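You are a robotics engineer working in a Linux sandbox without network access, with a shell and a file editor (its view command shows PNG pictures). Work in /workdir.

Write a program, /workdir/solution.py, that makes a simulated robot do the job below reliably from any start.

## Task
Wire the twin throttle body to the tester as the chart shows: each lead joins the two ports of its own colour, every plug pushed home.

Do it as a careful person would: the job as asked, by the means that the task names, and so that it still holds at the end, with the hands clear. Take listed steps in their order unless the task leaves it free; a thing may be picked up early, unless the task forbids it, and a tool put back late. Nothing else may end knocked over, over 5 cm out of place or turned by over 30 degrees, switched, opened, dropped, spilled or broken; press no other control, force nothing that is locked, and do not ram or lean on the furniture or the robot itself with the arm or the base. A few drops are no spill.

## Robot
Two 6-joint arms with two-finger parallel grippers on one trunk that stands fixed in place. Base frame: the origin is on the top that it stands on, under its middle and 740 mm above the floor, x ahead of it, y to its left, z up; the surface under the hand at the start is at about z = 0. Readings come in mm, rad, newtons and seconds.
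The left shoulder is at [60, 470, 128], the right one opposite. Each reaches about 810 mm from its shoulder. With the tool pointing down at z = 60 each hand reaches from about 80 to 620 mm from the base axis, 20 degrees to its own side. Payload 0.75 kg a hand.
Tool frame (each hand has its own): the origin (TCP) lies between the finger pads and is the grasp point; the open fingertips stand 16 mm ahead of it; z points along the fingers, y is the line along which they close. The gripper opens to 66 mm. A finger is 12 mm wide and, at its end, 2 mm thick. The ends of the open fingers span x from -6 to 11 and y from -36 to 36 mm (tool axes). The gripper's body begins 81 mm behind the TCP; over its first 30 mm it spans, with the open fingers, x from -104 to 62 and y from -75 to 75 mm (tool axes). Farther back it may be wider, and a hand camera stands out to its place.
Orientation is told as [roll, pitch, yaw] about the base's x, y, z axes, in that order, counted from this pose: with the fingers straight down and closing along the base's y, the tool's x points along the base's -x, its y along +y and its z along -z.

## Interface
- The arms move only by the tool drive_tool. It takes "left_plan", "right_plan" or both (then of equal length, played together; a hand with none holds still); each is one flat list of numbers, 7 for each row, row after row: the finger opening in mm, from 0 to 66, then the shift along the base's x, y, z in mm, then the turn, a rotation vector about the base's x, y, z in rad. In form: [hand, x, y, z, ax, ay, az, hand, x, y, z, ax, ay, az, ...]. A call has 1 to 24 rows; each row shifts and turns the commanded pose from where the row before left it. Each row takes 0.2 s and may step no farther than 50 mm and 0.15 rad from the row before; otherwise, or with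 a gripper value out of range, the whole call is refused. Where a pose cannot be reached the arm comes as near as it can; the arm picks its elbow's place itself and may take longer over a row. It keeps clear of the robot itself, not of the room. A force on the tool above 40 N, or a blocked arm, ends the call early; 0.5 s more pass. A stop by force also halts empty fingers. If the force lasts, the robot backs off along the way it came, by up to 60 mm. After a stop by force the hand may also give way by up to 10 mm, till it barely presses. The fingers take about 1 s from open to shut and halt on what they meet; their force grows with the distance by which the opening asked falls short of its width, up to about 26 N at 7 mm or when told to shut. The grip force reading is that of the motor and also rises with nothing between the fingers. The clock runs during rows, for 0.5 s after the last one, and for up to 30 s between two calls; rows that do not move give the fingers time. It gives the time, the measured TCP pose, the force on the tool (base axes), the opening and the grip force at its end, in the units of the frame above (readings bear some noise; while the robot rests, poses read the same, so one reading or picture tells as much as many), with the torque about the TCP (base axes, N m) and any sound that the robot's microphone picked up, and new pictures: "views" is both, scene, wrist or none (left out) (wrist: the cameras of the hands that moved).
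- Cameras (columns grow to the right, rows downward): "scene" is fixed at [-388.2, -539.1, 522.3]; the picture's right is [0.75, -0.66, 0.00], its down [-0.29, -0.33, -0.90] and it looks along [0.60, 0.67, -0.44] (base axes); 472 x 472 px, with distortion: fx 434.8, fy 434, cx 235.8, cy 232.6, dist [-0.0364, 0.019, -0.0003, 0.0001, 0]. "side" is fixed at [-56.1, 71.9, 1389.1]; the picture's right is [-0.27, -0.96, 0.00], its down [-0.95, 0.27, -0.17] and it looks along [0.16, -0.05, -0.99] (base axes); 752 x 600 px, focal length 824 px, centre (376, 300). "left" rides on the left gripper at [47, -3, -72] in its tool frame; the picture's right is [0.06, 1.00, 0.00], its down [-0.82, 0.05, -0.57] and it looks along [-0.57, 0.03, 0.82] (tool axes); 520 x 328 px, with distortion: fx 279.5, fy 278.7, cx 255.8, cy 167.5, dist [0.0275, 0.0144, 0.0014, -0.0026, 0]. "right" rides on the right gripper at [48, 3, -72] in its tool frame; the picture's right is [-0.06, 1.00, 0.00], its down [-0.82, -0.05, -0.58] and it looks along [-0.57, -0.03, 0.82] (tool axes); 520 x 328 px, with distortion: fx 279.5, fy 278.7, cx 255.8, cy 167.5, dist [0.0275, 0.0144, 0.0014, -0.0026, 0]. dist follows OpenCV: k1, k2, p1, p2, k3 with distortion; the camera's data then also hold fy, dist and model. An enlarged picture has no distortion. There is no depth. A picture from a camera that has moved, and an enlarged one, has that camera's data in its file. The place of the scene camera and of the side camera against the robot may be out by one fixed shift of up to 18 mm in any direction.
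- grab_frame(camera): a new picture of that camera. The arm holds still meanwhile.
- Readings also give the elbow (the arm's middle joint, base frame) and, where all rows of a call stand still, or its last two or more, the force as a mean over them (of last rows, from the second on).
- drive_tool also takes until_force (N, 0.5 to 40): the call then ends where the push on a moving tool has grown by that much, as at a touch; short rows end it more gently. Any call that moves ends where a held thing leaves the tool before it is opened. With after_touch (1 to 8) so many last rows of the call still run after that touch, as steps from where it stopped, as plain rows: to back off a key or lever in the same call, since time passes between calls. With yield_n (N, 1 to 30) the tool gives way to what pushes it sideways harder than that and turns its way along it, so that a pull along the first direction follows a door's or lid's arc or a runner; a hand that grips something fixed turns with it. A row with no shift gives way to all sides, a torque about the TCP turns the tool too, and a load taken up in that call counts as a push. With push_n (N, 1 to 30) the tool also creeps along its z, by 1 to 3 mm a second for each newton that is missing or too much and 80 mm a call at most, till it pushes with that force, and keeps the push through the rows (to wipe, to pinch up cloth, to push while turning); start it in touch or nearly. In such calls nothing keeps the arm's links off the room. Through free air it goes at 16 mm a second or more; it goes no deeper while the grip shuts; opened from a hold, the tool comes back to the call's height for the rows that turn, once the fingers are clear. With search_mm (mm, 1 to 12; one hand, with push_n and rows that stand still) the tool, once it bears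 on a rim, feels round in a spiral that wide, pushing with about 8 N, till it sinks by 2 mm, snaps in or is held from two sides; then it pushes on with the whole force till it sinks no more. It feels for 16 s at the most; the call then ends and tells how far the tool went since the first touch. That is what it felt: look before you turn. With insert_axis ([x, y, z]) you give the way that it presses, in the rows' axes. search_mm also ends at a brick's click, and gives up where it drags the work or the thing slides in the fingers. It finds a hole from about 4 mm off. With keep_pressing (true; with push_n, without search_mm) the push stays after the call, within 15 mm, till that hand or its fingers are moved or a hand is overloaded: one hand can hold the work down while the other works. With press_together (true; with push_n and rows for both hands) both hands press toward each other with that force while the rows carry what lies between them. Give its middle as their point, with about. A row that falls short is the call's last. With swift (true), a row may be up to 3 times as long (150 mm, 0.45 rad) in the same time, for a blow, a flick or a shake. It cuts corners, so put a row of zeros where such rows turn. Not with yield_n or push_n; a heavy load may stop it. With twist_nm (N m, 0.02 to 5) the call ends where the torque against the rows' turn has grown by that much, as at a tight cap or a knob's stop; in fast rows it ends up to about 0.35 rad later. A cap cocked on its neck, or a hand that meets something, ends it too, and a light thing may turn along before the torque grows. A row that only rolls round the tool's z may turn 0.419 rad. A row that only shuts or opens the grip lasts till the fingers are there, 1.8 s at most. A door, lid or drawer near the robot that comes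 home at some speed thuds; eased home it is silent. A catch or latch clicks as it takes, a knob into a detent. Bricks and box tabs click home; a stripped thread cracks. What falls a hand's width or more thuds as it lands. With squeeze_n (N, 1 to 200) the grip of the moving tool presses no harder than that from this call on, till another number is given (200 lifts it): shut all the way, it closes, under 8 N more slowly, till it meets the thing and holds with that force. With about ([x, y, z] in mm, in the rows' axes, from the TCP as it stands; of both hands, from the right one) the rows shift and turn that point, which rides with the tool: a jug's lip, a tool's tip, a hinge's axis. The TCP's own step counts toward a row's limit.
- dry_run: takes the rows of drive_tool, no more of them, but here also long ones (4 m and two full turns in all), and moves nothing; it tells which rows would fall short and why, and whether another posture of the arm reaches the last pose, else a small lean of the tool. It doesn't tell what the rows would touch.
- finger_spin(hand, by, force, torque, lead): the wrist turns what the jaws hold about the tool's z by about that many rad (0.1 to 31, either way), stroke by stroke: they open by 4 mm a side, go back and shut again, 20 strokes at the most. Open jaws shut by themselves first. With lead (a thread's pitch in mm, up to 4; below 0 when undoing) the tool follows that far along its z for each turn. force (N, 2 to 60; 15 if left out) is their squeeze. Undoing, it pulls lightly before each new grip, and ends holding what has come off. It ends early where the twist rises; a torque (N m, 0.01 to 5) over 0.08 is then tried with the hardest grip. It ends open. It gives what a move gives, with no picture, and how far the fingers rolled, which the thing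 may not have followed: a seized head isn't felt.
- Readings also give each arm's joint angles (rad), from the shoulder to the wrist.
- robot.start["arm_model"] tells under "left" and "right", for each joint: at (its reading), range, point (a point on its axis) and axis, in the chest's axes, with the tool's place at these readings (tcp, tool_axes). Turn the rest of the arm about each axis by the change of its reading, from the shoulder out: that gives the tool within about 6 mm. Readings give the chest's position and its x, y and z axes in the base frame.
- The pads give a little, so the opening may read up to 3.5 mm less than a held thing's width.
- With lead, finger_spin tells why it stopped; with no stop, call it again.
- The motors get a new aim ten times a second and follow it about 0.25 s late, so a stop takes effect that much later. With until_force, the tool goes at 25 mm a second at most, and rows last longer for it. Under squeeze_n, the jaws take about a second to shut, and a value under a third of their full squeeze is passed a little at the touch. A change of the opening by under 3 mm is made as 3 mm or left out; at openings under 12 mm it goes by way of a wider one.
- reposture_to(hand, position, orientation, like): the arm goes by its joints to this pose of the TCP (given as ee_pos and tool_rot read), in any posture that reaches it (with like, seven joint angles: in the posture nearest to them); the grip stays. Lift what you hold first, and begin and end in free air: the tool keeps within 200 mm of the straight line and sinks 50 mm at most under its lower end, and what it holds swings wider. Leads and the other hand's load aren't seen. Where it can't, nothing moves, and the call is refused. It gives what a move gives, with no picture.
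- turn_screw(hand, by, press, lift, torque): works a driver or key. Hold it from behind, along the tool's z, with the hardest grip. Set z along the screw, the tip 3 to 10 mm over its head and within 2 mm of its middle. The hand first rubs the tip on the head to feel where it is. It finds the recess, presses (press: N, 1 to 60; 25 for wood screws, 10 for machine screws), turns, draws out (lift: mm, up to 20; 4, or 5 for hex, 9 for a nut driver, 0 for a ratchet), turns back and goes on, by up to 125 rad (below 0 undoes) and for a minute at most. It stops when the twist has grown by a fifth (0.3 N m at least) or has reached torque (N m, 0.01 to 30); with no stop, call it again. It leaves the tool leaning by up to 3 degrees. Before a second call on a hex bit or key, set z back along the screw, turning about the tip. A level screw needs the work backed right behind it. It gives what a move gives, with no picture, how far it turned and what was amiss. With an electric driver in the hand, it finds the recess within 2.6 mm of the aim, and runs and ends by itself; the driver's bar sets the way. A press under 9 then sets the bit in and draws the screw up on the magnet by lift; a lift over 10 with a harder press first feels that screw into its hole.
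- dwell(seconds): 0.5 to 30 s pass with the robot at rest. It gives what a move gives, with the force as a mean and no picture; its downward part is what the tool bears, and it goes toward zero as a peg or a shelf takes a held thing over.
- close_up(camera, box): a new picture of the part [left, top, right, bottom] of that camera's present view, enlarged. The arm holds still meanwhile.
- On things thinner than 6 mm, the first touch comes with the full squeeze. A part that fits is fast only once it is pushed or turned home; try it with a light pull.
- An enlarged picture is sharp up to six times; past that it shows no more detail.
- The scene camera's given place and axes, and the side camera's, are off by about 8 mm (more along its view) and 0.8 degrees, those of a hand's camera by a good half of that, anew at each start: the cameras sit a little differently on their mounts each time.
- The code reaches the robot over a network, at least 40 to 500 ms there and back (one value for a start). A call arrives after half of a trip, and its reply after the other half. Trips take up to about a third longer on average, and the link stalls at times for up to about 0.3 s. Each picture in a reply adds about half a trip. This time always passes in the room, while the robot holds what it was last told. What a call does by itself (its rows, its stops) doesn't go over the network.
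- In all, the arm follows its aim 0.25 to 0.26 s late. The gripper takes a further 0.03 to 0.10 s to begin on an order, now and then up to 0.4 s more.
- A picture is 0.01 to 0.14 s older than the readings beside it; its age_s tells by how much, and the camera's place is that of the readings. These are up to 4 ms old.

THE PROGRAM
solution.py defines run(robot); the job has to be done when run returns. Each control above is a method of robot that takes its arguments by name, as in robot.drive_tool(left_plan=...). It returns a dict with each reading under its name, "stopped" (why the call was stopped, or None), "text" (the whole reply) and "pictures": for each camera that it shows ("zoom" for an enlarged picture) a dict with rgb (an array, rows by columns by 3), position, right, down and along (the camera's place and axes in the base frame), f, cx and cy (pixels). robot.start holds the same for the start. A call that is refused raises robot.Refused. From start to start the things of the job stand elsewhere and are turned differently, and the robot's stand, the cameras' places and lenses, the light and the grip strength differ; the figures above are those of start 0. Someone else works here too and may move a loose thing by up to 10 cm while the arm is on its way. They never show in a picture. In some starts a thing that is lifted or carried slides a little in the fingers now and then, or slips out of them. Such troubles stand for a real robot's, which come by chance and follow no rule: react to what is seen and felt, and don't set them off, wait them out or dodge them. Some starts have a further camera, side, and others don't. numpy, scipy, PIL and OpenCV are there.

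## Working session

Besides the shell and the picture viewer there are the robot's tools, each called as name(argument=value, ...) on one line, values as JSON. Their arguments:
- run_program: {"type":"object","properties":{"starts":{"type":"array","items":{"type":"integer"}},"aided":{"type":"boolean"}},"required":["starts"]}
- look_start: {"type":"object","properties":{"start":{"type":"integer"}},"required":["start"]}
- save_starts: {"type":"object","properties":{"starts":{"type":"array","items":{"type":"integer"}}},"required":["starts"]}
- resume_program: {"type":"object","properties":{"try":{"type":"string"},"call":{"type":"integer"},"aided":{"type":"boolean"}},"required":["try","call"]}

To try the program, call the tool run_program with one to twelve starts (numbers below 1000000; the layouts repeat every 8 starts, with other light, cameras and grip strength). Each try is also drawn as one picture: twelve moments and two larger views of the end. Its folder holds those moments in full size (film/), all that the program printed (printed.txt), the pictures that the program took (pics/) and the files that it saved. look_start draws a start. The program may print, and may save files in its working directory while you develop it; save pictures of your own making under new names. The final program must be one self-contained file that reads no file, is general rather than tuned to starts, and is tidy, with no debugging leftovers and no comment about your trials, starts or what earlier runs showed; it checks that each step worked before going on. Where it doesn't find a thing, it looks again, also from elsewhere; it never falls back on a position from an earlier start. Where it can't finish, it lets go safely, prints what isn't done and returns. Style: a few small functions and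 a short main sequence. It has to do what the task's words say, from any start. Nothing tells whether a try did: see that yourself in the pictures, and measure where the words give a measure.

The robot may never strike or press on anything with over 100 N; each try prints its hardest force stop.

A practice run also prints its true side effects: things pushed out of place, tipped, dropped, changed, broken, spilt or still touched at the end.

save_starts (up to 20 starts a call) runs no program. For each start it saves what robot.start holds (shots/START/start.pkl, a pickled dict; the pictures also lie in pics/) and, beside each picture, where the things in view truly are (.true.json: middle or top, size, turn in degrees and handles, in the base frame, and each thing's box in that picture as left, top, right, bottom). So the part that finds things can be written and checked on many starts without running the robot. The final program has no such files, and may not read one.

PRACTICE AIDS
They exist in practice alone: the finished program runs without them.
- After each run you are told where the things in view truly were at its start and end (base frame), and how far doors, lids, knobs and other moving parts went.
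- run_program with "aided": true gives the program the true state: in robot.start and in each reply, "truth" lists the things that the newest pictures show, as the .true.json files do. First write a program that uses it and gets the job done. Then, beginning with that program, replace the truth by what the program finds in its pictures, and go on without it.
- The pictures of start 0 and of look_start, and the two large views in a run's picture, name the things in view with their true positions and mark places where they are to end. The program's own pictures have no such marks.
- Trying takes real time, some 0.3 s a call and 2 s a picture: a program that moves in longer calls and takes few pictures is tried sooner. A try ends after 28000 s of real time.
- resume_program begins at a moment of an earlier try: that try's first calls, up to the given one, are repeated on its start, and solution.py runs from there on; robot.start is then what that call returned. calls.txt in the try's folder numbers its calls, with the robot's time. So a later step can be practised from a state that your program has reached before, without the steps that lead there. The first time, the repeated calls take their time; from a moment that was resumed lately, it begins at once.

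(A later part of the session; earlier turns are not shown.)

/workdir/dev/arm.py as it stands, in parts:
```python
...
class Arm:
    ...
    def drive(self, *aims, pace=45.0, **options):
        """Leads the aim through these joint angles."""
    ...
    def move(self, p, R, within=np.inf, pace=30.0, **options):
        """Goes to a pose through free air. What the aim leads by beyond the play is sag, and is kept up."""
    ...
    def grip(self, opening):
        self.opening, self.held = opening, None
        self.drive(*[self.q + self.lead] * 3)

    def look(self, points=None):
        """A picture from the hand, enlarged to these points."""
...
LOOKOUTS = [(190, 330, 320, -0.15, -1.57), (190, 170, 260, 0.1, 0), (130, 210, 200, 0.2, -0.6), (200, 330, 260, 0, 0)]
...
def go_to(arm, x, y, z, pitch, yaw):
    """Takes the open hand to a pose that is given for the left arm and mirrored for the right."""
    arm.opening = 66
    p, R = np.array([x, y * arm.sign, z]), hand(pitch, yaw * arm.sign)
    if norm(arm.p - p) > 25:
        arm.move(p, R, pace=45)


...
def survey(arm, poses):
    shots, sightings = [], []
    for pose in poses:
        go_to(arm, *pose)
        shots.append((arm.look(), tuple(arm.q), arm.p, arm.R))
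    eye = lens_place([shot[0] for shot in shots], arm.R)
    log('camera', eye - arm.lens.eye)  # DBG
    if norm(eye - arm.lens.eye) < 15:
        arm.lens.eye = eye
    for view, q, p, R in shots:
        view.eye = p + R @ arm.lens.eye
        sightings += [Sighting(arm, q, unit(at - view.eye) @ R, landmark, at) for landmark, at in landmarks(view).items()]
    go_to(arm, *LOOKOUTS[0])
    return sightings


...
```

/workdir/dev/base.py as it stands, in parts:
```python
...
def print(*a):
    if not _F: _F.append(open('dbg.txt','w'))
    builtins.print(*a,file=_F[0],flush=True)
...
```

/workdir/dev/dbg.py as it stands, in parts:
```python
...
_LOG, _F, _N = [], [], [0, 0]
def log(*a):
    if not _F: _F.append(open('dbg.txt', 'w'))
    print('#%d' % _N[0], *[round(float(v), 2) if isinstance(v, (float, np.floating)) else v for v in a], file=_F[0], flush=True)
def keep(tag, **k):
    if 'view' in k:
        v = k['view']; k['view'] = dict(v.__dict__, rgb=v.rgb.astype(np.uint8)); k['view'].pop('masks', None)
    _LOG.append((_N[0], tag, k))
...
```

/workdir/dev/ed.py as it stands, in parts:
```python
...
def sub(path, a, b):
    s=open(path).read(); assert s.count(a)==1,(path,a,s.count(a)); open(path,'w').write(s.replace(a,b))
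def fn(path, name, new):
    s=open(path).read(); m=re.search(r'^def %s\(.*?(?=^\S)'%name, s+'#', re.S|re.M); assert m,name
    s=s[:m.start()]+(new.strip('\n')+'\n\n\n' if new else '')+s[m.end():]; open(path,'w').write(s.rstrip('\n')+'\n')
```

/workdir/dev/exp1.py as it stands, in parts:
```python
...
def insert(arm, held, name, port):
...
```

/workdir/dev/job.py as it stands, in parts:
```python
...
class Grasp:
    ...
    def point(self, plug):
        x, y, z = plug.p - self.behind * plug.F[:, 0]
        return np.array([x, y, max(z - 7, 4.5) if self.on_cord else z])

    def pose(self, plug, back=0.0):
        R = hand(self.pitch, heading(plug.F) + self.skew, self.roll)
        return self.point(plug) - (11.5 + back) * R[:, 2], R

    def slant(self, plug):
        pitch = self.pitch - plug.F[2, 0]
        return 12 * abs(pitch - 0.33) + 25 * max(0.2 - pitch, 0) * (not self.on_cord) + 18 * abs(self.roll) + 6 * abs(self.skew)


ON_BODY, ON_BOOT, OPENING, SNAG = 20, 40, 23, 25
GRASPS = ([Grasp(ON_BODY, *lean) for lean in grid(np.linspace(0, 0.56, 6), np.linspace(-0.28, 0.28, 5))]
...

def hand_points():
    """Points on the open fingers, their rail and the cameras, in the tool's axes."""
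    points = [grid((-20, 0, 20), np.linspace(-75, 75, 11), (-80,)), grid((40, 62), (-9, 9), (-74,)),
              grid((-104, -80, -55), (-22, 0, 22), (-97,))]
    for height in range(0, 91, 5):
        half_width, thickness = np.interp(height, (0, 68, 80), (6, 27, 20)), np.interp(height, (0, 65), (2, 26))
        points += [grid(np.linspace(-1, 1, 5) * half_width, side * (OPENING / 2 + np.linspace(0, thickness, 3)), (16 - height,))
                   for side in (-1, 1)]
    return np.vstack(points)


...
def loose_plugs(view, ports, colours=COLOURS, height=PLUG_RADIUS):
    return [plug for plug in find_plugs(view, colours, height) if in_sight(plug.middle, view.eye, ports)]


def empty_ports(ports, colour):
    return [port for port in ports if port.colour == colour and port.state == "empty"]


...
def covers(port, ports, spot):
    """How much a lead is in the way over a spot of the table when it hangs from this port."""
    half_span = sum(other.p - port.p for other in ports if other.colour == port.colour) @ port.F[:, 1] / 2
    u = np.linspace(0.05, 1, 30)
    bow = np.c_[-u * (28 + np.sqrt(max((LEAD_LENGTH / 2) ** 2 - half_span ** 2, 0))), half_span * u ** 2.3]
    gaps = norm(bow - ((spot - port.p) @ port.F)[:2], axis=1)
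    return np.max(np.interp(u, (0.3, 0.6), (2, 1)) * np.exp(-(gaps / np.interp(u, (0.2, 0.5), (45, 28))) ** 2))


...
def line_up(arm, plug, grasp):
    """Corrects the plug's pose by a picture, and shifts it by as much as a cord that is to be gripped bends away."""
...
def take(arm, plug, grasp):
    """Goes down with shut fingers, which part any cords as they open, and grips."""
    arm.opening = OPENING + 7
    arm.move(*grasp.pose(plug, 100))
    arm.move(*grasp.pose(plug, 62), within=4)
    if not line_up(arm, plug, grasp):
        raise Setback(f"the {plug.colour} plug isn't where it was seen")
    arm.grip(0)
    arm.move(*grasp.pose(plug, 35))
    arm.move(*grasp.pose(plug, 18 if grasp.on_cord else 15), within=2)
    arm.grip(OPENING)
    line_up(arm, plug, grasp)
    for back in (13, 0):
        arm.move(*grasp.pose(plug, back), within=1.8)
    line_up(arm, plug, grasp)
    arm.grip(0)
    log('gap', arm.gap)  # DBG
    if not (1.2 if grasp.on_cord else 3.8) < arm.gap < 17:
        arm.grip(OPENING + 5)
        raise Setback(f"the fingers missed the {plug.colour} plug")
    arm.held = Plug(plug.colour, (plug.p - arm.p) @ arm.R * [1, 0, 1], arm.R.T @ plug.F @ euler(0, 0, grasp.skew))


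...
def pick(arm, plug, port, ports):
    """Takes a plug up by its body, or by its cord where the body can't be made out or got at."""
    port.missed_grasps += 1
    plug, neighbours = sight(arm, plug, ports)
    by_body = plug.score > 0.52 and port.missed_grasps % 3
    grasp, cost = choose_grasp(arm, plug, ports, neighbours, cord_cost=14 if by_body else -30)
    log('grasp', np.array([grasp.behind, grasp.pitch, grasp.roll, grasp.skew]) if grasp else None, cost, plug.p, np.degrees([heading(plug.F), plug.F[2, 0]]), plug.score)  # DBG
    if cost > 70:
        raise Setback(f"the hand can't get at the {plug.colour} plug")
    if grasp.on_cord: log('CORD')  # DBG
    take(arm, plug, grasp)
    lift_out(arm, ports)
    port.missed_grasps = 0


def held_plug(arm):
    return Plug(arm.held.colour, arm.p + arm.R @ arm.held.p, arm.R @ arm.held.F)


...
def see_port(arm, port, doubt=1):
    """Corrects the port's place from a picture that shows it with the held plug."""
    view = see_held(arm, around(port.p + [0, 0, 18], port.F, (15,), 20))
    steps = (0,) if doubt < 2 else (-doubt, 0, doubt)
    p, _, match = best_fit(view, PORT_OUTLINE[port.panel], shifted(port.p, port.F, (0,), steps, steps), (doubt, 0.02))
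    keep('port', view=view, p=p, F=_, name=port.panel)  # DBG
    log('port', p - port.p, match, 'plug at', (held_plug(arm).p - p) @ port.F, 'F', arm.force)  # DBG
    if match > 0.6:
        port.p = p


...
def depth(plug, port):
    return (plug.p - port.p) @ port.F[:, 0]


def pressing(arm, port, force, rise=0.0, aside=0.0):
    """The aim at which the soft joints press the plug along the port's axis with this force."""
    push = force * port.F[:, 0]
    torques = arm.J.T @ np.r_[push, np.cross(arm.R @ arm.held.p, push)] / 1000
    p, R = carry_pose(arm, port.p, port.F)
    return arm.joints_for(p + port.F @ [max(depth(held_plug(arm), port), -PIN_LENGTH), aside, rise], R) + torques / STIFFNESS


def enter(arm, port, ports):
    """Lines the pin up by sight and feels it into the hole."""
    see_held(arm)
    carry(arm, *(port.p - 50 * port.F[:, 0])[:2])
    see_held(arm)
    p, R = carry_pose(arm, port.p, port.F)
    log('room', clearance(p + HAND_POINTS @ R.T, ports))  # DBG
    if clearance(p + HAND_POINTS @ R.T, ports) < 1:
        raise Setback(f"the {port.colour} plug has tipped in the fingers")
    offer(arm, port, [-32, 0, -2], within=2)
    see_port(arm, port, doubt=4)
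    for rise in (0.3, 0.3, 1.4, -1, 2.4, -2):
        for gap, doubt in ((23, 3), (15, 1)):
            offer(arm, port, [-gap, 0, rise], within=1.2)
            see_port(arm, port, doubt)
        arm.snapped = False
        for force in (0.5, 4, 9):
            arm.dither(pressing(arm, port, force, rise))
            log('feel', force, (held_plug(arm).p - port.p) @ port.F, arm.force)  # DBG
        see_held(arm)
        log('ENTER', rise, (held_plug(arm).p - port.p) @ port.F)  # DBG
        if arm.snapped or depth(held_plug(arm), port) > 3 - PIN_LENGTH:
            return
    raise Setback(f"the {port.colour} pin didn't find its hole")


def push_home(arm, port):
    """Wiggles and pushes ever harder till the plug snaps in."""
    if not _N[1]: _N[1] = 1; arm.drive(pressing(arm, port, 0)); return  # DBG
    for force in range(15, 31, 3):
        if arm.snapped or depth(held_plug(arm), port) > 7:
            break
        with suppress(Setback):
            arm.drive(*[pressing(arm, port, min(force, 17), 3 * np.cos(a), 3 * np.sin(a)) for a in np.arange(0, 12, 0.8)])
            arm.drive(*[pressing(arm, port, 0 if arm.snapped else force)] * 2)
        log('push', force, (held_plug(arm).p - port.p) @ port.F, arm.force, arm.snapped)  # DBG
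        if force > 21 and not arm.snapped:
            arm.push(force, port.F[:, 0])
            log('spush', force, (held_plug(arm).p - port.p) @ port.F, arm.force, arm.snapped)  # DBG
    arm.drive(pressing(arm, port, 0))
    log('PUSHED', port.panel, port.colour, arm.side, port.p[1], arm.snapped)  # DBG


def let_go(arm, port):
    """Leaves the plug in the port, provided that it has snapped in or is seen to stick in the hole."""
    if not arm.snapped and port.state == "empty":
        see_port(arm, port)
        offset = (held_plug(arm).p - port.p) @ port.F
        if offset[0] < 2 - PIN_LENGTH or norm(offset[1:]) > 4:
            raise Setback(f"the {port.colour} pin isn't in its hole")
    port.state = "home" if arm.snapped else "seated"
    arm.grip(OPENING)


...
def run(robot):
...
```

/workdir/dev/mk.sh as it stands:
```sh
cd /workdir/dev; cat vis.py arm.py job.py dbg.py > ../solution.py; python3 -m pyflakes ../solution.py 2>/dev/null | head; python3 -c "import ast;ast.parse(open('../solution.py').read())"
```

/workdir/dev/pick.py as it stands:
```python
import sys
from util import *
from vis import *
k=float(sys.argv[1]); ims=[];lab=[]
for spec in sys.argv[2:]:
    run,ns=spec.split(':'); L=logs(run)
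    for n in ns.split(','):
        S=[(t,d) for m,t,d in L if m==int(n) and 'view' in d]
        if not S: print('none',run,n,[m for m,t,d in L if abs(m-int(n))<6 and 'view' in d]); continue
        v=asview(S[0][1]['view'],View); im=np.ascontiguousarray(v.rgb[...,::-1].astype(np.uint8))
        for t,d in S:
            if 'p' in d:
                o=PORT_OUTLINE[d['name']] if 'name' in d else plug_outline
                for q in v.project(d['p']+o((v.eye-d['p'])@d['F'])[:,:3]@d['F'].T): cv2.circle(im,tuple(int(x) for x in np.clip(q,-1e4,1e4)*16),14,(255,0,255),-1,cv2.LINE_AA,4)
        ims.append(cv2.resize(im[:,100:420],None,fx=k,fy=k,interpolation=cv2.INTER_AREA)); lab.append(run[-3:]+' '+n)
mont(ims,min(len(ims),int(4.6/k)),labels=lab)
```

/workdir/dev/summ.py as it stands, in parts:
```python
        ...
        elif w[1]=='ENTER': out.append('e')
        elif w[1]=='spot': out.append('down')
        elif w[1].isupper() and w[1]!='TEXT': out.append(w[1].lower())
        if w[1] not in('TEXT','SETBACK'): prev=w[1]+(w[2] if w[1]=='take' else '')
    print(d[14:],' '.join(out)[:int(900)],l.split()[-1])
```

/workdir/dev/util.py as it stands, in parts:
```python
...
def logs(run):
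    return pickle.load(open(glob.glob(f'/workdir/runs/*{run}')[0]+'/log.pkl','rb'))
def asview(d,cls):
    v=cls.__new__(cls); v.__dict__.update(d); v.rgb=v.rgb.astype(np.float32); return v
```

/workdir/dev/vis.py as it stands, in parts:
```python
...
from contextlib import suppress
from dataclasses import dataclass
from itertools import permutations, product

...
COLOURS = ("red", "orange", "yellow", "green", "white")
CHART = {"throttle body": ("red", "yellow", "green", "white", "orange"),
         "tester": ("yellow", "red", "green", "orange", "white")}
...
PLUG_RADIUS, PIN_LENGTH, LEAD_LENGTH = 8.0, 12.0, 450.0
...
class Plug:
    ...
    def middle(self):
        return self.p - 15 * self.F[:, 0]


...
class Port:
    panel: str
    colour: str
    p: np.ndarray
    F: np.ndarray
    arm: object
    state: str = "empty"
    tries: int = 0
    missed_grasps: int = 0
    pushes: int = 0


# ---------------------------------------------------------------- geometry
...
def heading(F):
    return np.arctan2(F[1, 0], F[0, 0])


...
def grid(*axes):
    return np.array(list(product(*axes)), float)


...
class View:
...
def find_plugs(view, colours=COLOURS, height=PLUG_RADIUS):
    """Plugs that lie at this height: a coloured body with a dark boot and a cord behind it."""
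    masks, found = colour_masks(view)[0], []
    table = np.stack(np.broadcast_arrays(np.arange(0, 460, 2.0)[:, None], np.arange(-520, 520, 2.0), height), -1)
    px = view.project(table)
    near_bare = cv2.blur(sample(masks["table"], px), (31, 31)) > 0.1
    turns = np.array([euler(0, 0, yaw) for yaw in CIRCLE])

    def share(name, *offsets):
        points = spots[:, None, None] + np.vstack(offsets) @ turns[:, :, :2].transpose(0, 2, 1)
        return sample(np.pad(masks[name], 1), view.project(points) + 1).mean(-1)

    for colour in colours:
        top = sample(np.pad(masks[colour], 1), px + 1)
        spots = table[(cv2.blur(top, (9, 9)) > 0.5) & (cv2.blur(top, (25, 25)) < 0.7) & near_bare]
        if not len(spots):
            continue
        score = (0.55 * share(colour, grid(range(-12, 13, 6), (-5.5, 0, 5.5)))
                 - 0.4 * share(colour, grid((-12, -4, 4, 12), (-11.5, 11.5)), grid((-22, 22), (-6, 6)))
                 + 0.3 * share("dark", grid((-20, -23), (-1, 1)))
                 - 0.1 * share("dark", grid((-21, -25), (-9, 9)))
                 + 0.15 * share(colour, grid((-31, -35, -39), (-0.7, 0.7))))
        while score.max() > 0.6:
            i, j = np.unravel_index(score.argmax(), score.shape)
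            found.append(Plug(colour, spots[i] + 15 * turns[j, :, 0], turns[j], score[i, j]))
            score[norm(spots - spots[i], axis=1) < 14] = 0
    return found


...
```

View /workdir/pics/m.png

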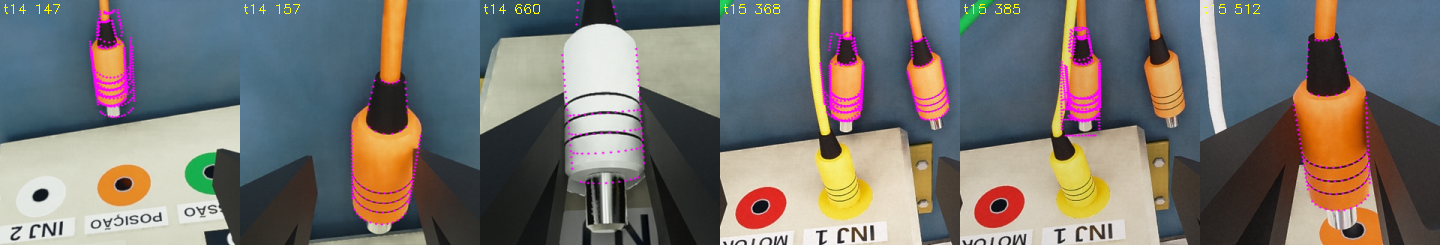

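View /workdir/pics/m2.png

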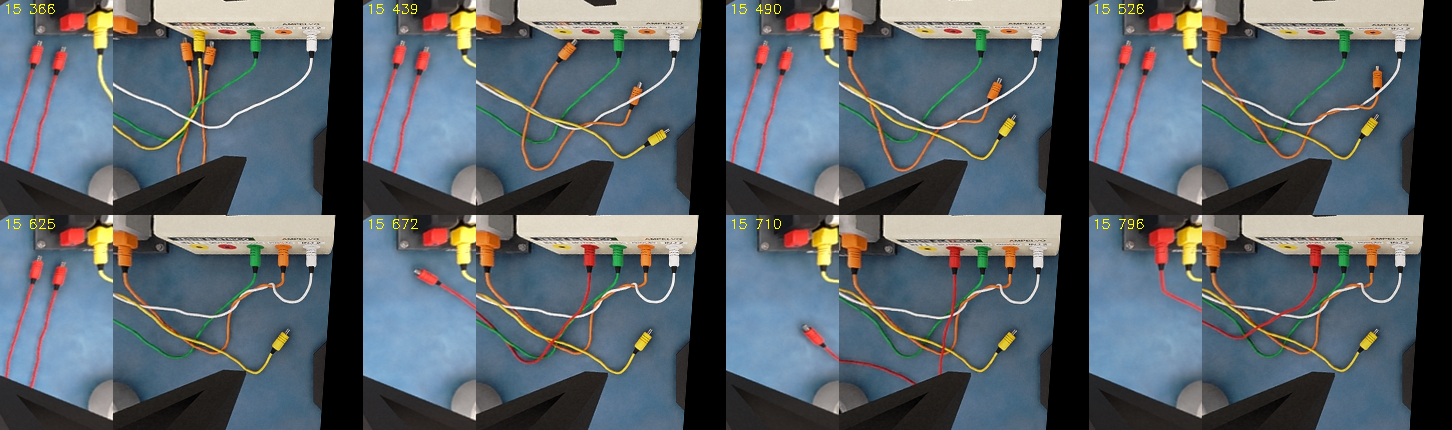

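```bash
cd /workdir/dev && mkdir -p v4 && cp vis.py arm.py job.py v4/ && cat > scan_test.py <<'E'
import sys,pickle,glob,re; sys.path.insert(0,'/workdir')
import solution as S
from solution import *
from util import logs,asview
from multiprocessing import Pool
def one(run):
    cv2.setNumThreads(1)
    s=int(run.split('start')[1])%8; yc={0:125,3:125,5:125,1:25,6:25,7:25,2:225,4:225}[s]
    ports=[Port(n,c,np.array([285,yc-300*j+45*(2-k),55.]),np.eye(3),None) for j,n in enumerate(CHART) for k,c in enumerate(CHART[n])]
    ev=[(int(l.split()[0][1:]),l) for l in open(f'/workdir/runs/{run}/dbg.txt') if ('PUSHED' in l and 'True' in l) or 'JOB again' in l]
    sc=[(n,asview(d['view'],View)) for n,t,d in logs(run) if t=='scan']; out=[]; last=None
    for (n,a),(_,b) in zip(sc[::2],sc[1::2]):
        for p in ports: p.state='home' if any(m<n and p.panel in l and p.colour in l for m,l in ev) else 'empty'
        key=[p.state for p in ports]
        if key==last: continue
        last=key
        seen=sorted((g for v in (a,b) for g in loose_plugs(v,ports)),key=lambda g:-g.score); kept=[]
        for g in seen:
            same=[o for o in kept if o.colour==g.colour]
            if all(norm(g.middle-o.middle)>18 for o in same):
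                kept.append(g); out.append((run[2:3]+'_'+run[9:],n,g.colour[0],len(same)<len(empty_ports(ports,g.colour)),round(float(g.score),2),*map(int,g.middle[:2]),int(np.degrees(heading(g.F)))))
        for c in COLOURS:
            for _ in range(len(empty_ports(ports,c))-sum(g.colour==c for g in kept)): out.append((run[2:3]+'_'+run[9:],n,c[0],True,0,0,0,0))
    return out
runs=[d[14:] for d in sorted(glob.glob('/workdir/runs/02[12]*')) if not d.endswith(('021_start1','022_start15'))]
R=sum(Pool(4).map(one,runs),[])
T=[r for r in R if r[3]];X=[r for r in R if not r[3]]
print(len(T),np.percentile([r[4] for r in T],[1,2,5,10,25,50]),'extras',len(X))
print('low',[r[:3]+r[4:] for r in sorted(T,key=lambda r:r[4])[:14]]);print('extra',[r[:3]+r[4:] for r in sorted(X,key=lambda r:-r[4])[:14]])
E
nproc; time python3 scan_test.py; python3 - <<'E'
from ed import sub
sub('vis.py','''        score = (0.55 * share(colour, grid(range(-12, 13, 6), (-5.5, 0, 5.5)))
                 - 0.4 * share(colour, grid((-12, -4, 4, 12), (-11.5, 11.5)), grid((-22, 22), (-6, 6)))
                 + 0.3 * share("dark", grid((-20, -23), (-1, 1)))
                 - 0.1 * share("dark", grid((-21, -25), (-9, 9)))
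                 + 0.15 * share(colour, grid((-31, -35, -39), (-0.7, 0.7))))''','''        score = (0.65 * share(colour, grid(range(-12, 13, 6), (-5.5, -3, 3, 5.5)))
                 - 0.4 * share(colour, grid((-12, -4, 4, 12), (-11.5, 11.5)), grid((-22, 22), (-6, 6)))
                 + 0.2 * share("dark", grid((-20, -23), (-1, 1)))
                 - 0.1 * share("dark", grid((-21, -25), (-9, 9)))
                 + 0.15 * share(colour, grid((-31, -35, -39, -43), (-0.7, 0.7)))
                 - 0.2 * share(colour, grid((-33, -39), (-6.5, 6.5))))''')
E
sh mk.sh; python3 scan_test.py
```

```text
2
754 [0.76 0.78 0.84 0.87 0.92 0.97] extras 668
low [('1_0', 274, 'w', 0.7, 123, -12, 67), ('2_14', 145, 'w', 0.7, 102, -260, 0), ('1_4', 83, 'y', 0.72, 110, 70, -7), ('1_4', 186, 'y', 0.72, 182, 20, -67), ('1_3', 518, 'g', 0.74, 138, 126, 82), ('2_8', 783, 'y', 0.74, 236, -30, 22), ('1_4', 499, 'o', 0.75, 266, 36, 97), ('1_0', 224, 'w', 0.76, 146, -34, 45), ('1_4', 186, 'o', 0.76, 208, 30, -30), ('1_5', 674, 'r', 0.76, 148, 98, 52), ('1_3', 563, 'g', 0.77, 138, 124, 82), ('1_7', 257, 'g', 0.77, 202, -18, 52), ('2_8', 838, 'y', 0.77, 236, -30, 22), ('1_0', 484, 'g', 0.78, 240, 92, 172)]
extra [('2_11', 323, 'g', 0.96, 270, 134, 45), ('1_6', 303, 'w', 0.93, 104, -238, 0), ('1_6', 350, 'w', 0.92, 104, -238, 0), ('1_3', 329, 'y', 0.9, 276, 214, -15), ('1_6', 394, 'y', 0.9, 268, -214, 0), ('1_6', 394, 'w', 0.88, 104, -238, 0), ('1_3', 84, 'w', 0.86, 78, -236, -172), ('1_5', 335, 'w', 0.86, 244, 142, -172), ('1_6', 350, 'y', 0.86, 268, -214, 0), ('1_5', 274, 'g', 0.85, 282, -220, 15), ('1_5', 435, 'w', 0.85, 242, 136, -172), ('2_10', 350, 'r', 0.85, 266, -10, 0), ('2_11', 117, 'g', 0.85, 240, 112, -7), ('2_8', 655, 'g', 0.85, 176, 206, 7)]
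754 [0.75 0.78 0.83 0.86 0.91 0.97] extras 324
low [('1_0', 274, 'w', 0.69, 130, -8, 45), ('1_0', 484, 'g', 0.7, 274, 164, -15), ('2_9', 247, 'o', 0.71, 242, -154, 15), ('1_0', 571, 'g', 0.72, 236, 138, 22), ('1_4', 83, 'y', 0.73, 110, 72, 0), ('1_4', 186, 'y', 0.74, 174, 20, -37), ('1_4', 186, 'o', 0.74, 208, 28, -30), ('2_9', 198, 'o', 0.74, 206, -174, 22), ('1_0', 224, 'w', 0.75, 146, -34, 45), ('2_12', 162, 'y', 0.76, 132, 102, -7), ('1_7', 257, 'g', 0.77, 204, -18, 45), ('2_10', 461, 'g', 0.77, 254, 270, 59), ('2_10', 662, 'g', 0.77, 246, 274, 67), ('2_10', 605, 'g', 0.78, 252, 268, 59)]
extra [('1_6', 303, 'w', 0.92, 104, -238, 0), ('1_6', 394, 'y', 0.9, 268, -214, 0), ('1_6', 350, 'w', 0.88, 106, -238, 0), ('2_11', 323, 'g', 0.87, 282, -216, 7), ('1_5', 220, 'o', 0.86, 218, 0, -7), ('1_0', 571, 'w', 0.85, 216, 50, 67), ('2_11', 117, 'g', 0.85, 240, 112, -7), ('2_8', 655, 'g', 0.85, 176, 206, 7), ('1_0', 224, 'g', 0.84, 184, 202, 7), ('2_10', 263, 'r', 0.84, 264, -12, -7), ('2_10', 350, 'r', 0.84, 266, -10, 0), ('1_2', 139, 'r', 0.83, 254, 220, 0), ('1_6', 350, 'y', 0.83, 270, -214, 0), ('1_6', 350, 'g', 0.83, 214, -32, 22)]
real	0m54.319s
user	1m38.704s
sys	0m5.199s
```

```bash
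cd /workdir/dev && grep -c "0.65 \* share" vis.py; cat > enter_stat.py <<'E'
import sys,re,glob,numpy as np
np.set_printoptions(suppress=True,precision=1,linewidth=200)
num=lambda l:[float(x) for x in re.findall(r'-?\d+\.?\d*(?:e-?\d+)?',l)]
R=[]
for pat in sys.argv[1:]:
  for d in sorted(glob.glob(f'/workdir/runs/{pat}')):
    if d.endswith('022_start8'): continue
    for l in open(d+'/dbg.txt'):
        w=l.split()
        if len(w)<3: continue
        if w[1]=='JOB' and w[2]!='again': job=f"{w[2][0]}{w[-1][0].upper()}{float(w[-2]):.0f}"
        if w[1]=='port': at=num(l)[5:8]; m=num(l)[4]; feel=[]
        if w[1]=='feel': feel.append(num(l)[2:5])
        if w[1]=='ENTER':
            e=num(l)[2:5]; R.append(at+sum(feel,[])+e)
            if e[0]<-8.4: print(d[16:17]+d[23:],w[0],job,w[2],np.array(at),m,*np.array(feel[:2]),np.array(e))
R=np.array(R); ok=R[:,-3]>-8.4; print(ok.mean(),len(R)); print(R[ok].mean(0)); print(R[ok].std(0))
E
python3 enter_stat.py '022*' | sed 's/  */ /g'
```

```text
1
211 #513 rL212 0.3 [-14.4 -0.2 0.2] 0.78 [-12.1 1. 0.4] [-11.8 2.4 -0.8] [-11.9 2.4 -0.6]
211 #526 rL212 0.3 [-15.5 0.8 0.6] 0.72 [-12.7 0.7 0.4] [-11.6 1.8 -0.6] [-11.7 2. -0.9]
212 #418 wL178 0.3 [-14.7 -0.3 0.9] 0.67 [-13. -0.1 0.2] [-11.1 2.8 -0.5] [-11. 3. -0.7]
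212 #535 oR-119 0.3 [-14.7 0.1 -0.4] 0.54 [-10.8 0.2 0.2] [-10.1 -2.7 -0.6] [-10.1 -2.8 -0.3]
212 #546 oR-119 0.3 [-15. -0.2 1.1] 0.5 [-9.8 0.8 -0.5] [-10.1 -3.3 -2.7] [-10. -3.2 -1.8]
212 #608 oL133 0.3 [-15.6 -0.5 1.5] 0.86 [-11. 0.4 -0.6] [-9.7 0.3 -0.3] [-8.8 0.3 0.6]
213 #308 wR81 0.3 [-14.7 1.5 -0.4] 0.26 [-10.8 1.7 2.6] [-11.1 -0.8 0.8] [-11.2 -0.6 0.3]
213 #321 wR81 0.3 [-15.8 -0.4 -0.7] 0.21 [-11.3 0.3 3. ] [-11.1 -0.4 2. ] [-11.1 -0.2 2.1]
213 #332 wR81 1.4 [-14.4 1. 1.3] 0.21 [-11.9 -0.6 1.9] [-11. -1.7 0.7] [-11. -1.9 0.3]
214 #649 wR-364 0.3 [-15.6 -1.1 0.2] 0.64 [-11.9 -0.6 1.7] [-10.7 -1.6 4.1] [-8.9 -1.8 1.6]
0.8765432098765432 81
[-14.9 -0.1 0.1 -11.3 0.1 0.4 -9.3 -0.1 0.1 -6.8 -0.1 0.3 -6.8 -0.1 0.2]
[0.6 1. 1.1 0.7 1. 1.1 0.7 0.5 0.9 0.9 0.6 0.9 0.9 0.5 0.5]
```

```bash
cd /workdir/dev && python3 - <<'E'
import re,glob
num=lambda l:[float(x) for x in re.findall(r'-?\d+\.?\d*(?:e-?\d+)?',l)]
for d in sorted(glob.glob('/workdir/runs/022*')):
    J=[]
    for l in open(d+'/dbg.txt'):
        w=l.split()
        if len(w)<3: continue
        if w[1]=='JOB' and w[2]!='again': J.append([f"{w[2][0]}{w[-1][0].upper()}{float(w[-2]):.0f}"])
        if w[1]=='port': J[-1].append((int(w[0][1:]),num(l)[4]))
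    for j in J:
        if len(j)>2 and min(m for _,m in j[1:3])<0.62: print(d[14:],j[:5])
E
python3 pick.py 0.8 022_start13:294,295,296,297,298,299,300,301,302,303,304 022_start12:520,521,522,523,524,525,526,527,528,529,530,531 | grep -v none
```

```text
022_start10 ['yL13', (388, 0.72), (391, 0.58), (393, 0.43)]
022_start13 ['wR81', (296, 0.54), (300, 0.56), (304, 0.26), (312, 0.6)]
022_start8 ['wL76', (564, 0.51), (569, 0.51), (574, 0.46), (581, 0.5)]
022_start8 ['gL121', (1264, 0.46), (1269, 0.46)]
```

View /workdir/pics/m.png

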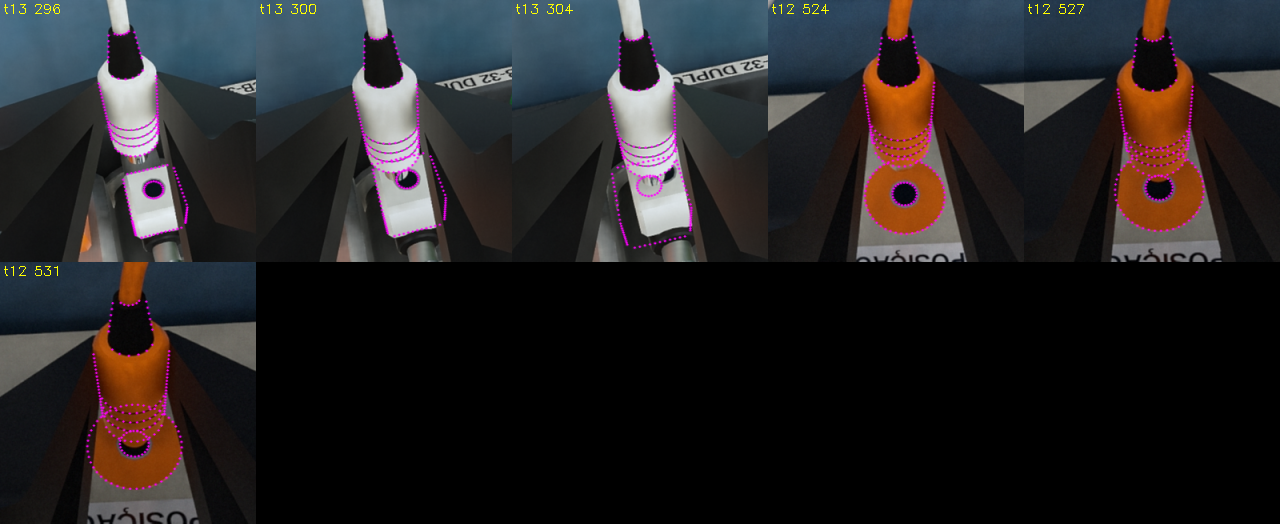

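```bash
cd /workdir/dev && cat > e6.py <<'E'
from ed import sub, fn
sub('arm.py', "if norm(eye - arm.lens.eye) < 15:", "if norm(eye - arm.lens.eye) < 35:")
sub('vis.py', "from dataclasses import dataclass\n", "from dataclasses import dataclass, field\n")
sub('vis.py', "    missed_grasps: int = 0\n    pushes: int = 0\n", "    pushes: int = 0\n    missed_at: list = field(default_factory=list)\n")
sub('job.py', "    if match > 0.6:\n        port.p = p", "    if match > 0.45:\n        port.p = p")
sub('job.py', "    if not _N[1]: _N[1] = 1; arm.drive(pressing(arm, port, 0)); return  # DBG\n", "")
sub('job.py', "ON_BODY, ON_BOOT, OPENING, SNAG = 20, 40, 23, 25", "ON_BODY, ON_BOOT, OPENING, SNAG = 20, 40, 24, 25")
fn('job.py', 'hand_points', '''def hand_points():
    """Points on and between the open fingers, on their rail and on the cameras, in the tool's axes."""
    points = [grid((-20, 0, 20), np.linspace(-75, 75, 11), (-80,)), grid((40, 62), (-9, 9), (-74,)),
              grid((-104, -80, -55), (-22, 0, 22), (-97,))]
    for height in range(0, 91, 5):
        half_width, thickness = np.interp(height, (0, 68, 80), (6, 27, 20)), np.interp(height, (0, 65), (2, 26))
        points.append(grid(np.linspace(-1, 1, 5) * half_width, np.linspace(-1, 1, 7) * (OPENING / 2 + thickness), (16 - height,)))
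    return np.vstack(points)
''')
fn('job.py', 'scan', '''def likely_plugs(view, ports):
    """The loose plugs in a picture; far ones count less, and so do those at places where a grasp has failed."""
    plugs = loose_plugs(view, ports)
    for plug in plugs:
        misses = sum(norm(at - plug.middle) < 25 for port in empty_ports(ports, plug.colour) for at in port.missed_at)
        plug.score -= max(norm(plug.middle - view.eye) - 480, 0) / 1000 + 0.07 * misses
    return plugs


def scan(arms, ports):
    """The loose plugs, clearest first. Looks from further places while some are missing or unclear."""
    views, seen = [], []
    for lookout in LOOKOUTS:
        for arm in arms:
            go_to(arm, *lookout)
        views += [arm.look() for arm in arms]
        seen += [plug for view in views[-2:] for plug in likely_plugs(view, ports)]
        plugs = []
        for plug in sorted(seen, key=lambda plug: -plug.score):
            same = [other for other in plugs if other.colour == plug.colour]
            if len(same) < len(empty_ports(ports, plug.colour)) and all(norm(plug.middle - other.middle) > 18 for other in same):
                plugs.append(plug)
        log('scan', ' '.join('%s(%d,%d,%d)%.2f' % (g.colour[0], *g.middle[:2], np.degrees(heading(g.F)), g.score) for g in plugs))  # DBG
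        if sum(plug.score > 0.78 for plug in plugs) == sum(port.state == "empty" for port in ports):
            break
    for arm in arms:
        go_to(arm, *LOOKOUTS[0])
    for i, v in enumerate(views): keep('scan' if i < 2 else 'scan2', view=v)  # DBG
    return views, plugs
''')
sub('job.py', "np.interp(u, (0.3, 0.6), (2, 1))", "np.interp(u, (0.2, 0.3, 0.6), (4, 2, 1))")
sub('job.py', "pitch = self.pitch - plug.F[2, 0]", "pitch = self.pitch - max(plug.F[2, 0], plug.F[2, 0] / 3)")
sub('job.py', '''    arm.move(*grasp.pose(plug, 18 if grasp.on_cord else 15), within=2)
    arm.grip(OPENING)
    line_up(arm, plug, grasp)
    for back in (13, 0):
        arm.move(*grasp.pose(plug, back), within=1.8)
    line_up(arm, plug, grasp)
''', '''    arm.move(*grasp.pose(plug, 17), within=2.5, pace=10)
    arm.grip(OPENING)
    for _ in range(3):
        line_up(arm, plug, grasp)
        if norm((grasp.point(plug) - arm.p) @ arm.R * [0.5, 1, 0]) < 2:
            break
        arm.move(*grasp.pose(plug, 17), within=1.8)
    arm.move(*grasp.pose(plug, 9), pace=6)
    arm.move(*grasp.pose(plug), within=1.8, pace=6)
    line_up(arm, plug, grasp)
''')
sub('job.py', "    port.missed_grasps += 1\n", "    port.missed_at.append(plug.middle)\n")
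sub('job.py', "port.missed_grasps % 3", "len(port.missed_at) % 3")
sub('job.py', "    port.missed_grasps = 0\n", "    port.missed_at.clear()\n")
sub('job.py', '''def pressing(arm''', '''def in_hole(arm, port):
    offset = (held_plug(arm).p - port.p) @ port.F
    return arm.snapped or offset[0] - 0.7 * norm(offset[1:]) > 2.5 - PIN_LENGTH


def pressing(arm''')
sub('job.py', "        if arm.snapped or depth(held_plug(arm), port) > 3 - PIN_LENGTH:", "        if in_hole(arm, port):")
sub('job.py', '''        offset = (held_plug(arm).p - port.p) @ port.F
        if offset[0] < 2 - PIN_LENGTH or norm(offset[1:]) > 4:
''', '''        if not in_hole(arm, port):
''')
E
python3 e6.py && sed -i "s/prev=w\[1\]+(w\[2\] if w\[1\]=='take' else '')/prev=w[1]/; s/        elif w\[1\]=='spot'/        elif 'heard' in l and 'snap' not in l: out.append('<'+l.split('heard:')[1].strip()[:-2][:12]+'>')\n        elif w[1]=='spot'/" summ.py && sh mk.sh && python3 plan_test.py
```

```text
0 o76>-220R(0) o113>35L(0) y-108>170L(5) y-143>-85R(1) w-129>80L(3) w-173>-265R(0) g182>-175R(5) g226>125L(0) r278>-130L*(c22) r314>215L(1)
1 y-200>70R(4) y-230>-185R(0) w-267>-20R(0) w-313>-365R(0) g-49>-275R(0) g-10>25L(0) o-167>-320R(0) o-111>-65R(0) r115>-230R(5) r156>115L(0)
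2 o45>-120R(0) o90>135L(0) r253>-30L(0) r296>315L(0) y4>270L(1) y-31>15L(1) g156>-75R(3) g195>225L(0) w-124>180L(4) w-168>-165R(0)
3 o-78>35L(0) o-122>-220R(0) g83>-175R(0) g127>125L(0) r194>-130L*(0) r232>215L(0) y-89>170L(0) y-133>-85R(0) w-171>80R(0) w-214>-265R(0)
4 r254>-30L(0) r298>315L(0) y102>270L(0) y74>15L(0) g161>-75R(5) g203>225L(0) w-152>180L(3) w-196>-165R(0) o28>-120R(0) o63>135L(0)
5 y-75>170L(3) y-113>-85R(0) g60>-175R(0) g100>125L(0) w-176>80R(0) w-214>-265R(0) o-39>-220R(0) o-3>35L(0) r273>-130L*(20) r316>215L(3)
6 o-184>-320R(0) o-139>-65R(0) r62>-230R(0) r103>115L(0) y-203>70R(0) y-243>-185R(0) g-42>-275R(0) g-11>25L(0) w-277>-20R(0) w-321>-365R(0)
7 w-310>-20R(0) w-340>-365R(0) g-29>-275R(0) g10>25L(0) o-177>-320R(0) o-134>-65R(0) r102>-230R(3) r144>115L(0) y-127>70L(3) y-183>-185R(0)
```

```bash
cd /workdir/dev && sh mk.sh && python3 -m py_compile ../solution.py && grep -c "missed_at" ../solution.py
```

```text
5
```

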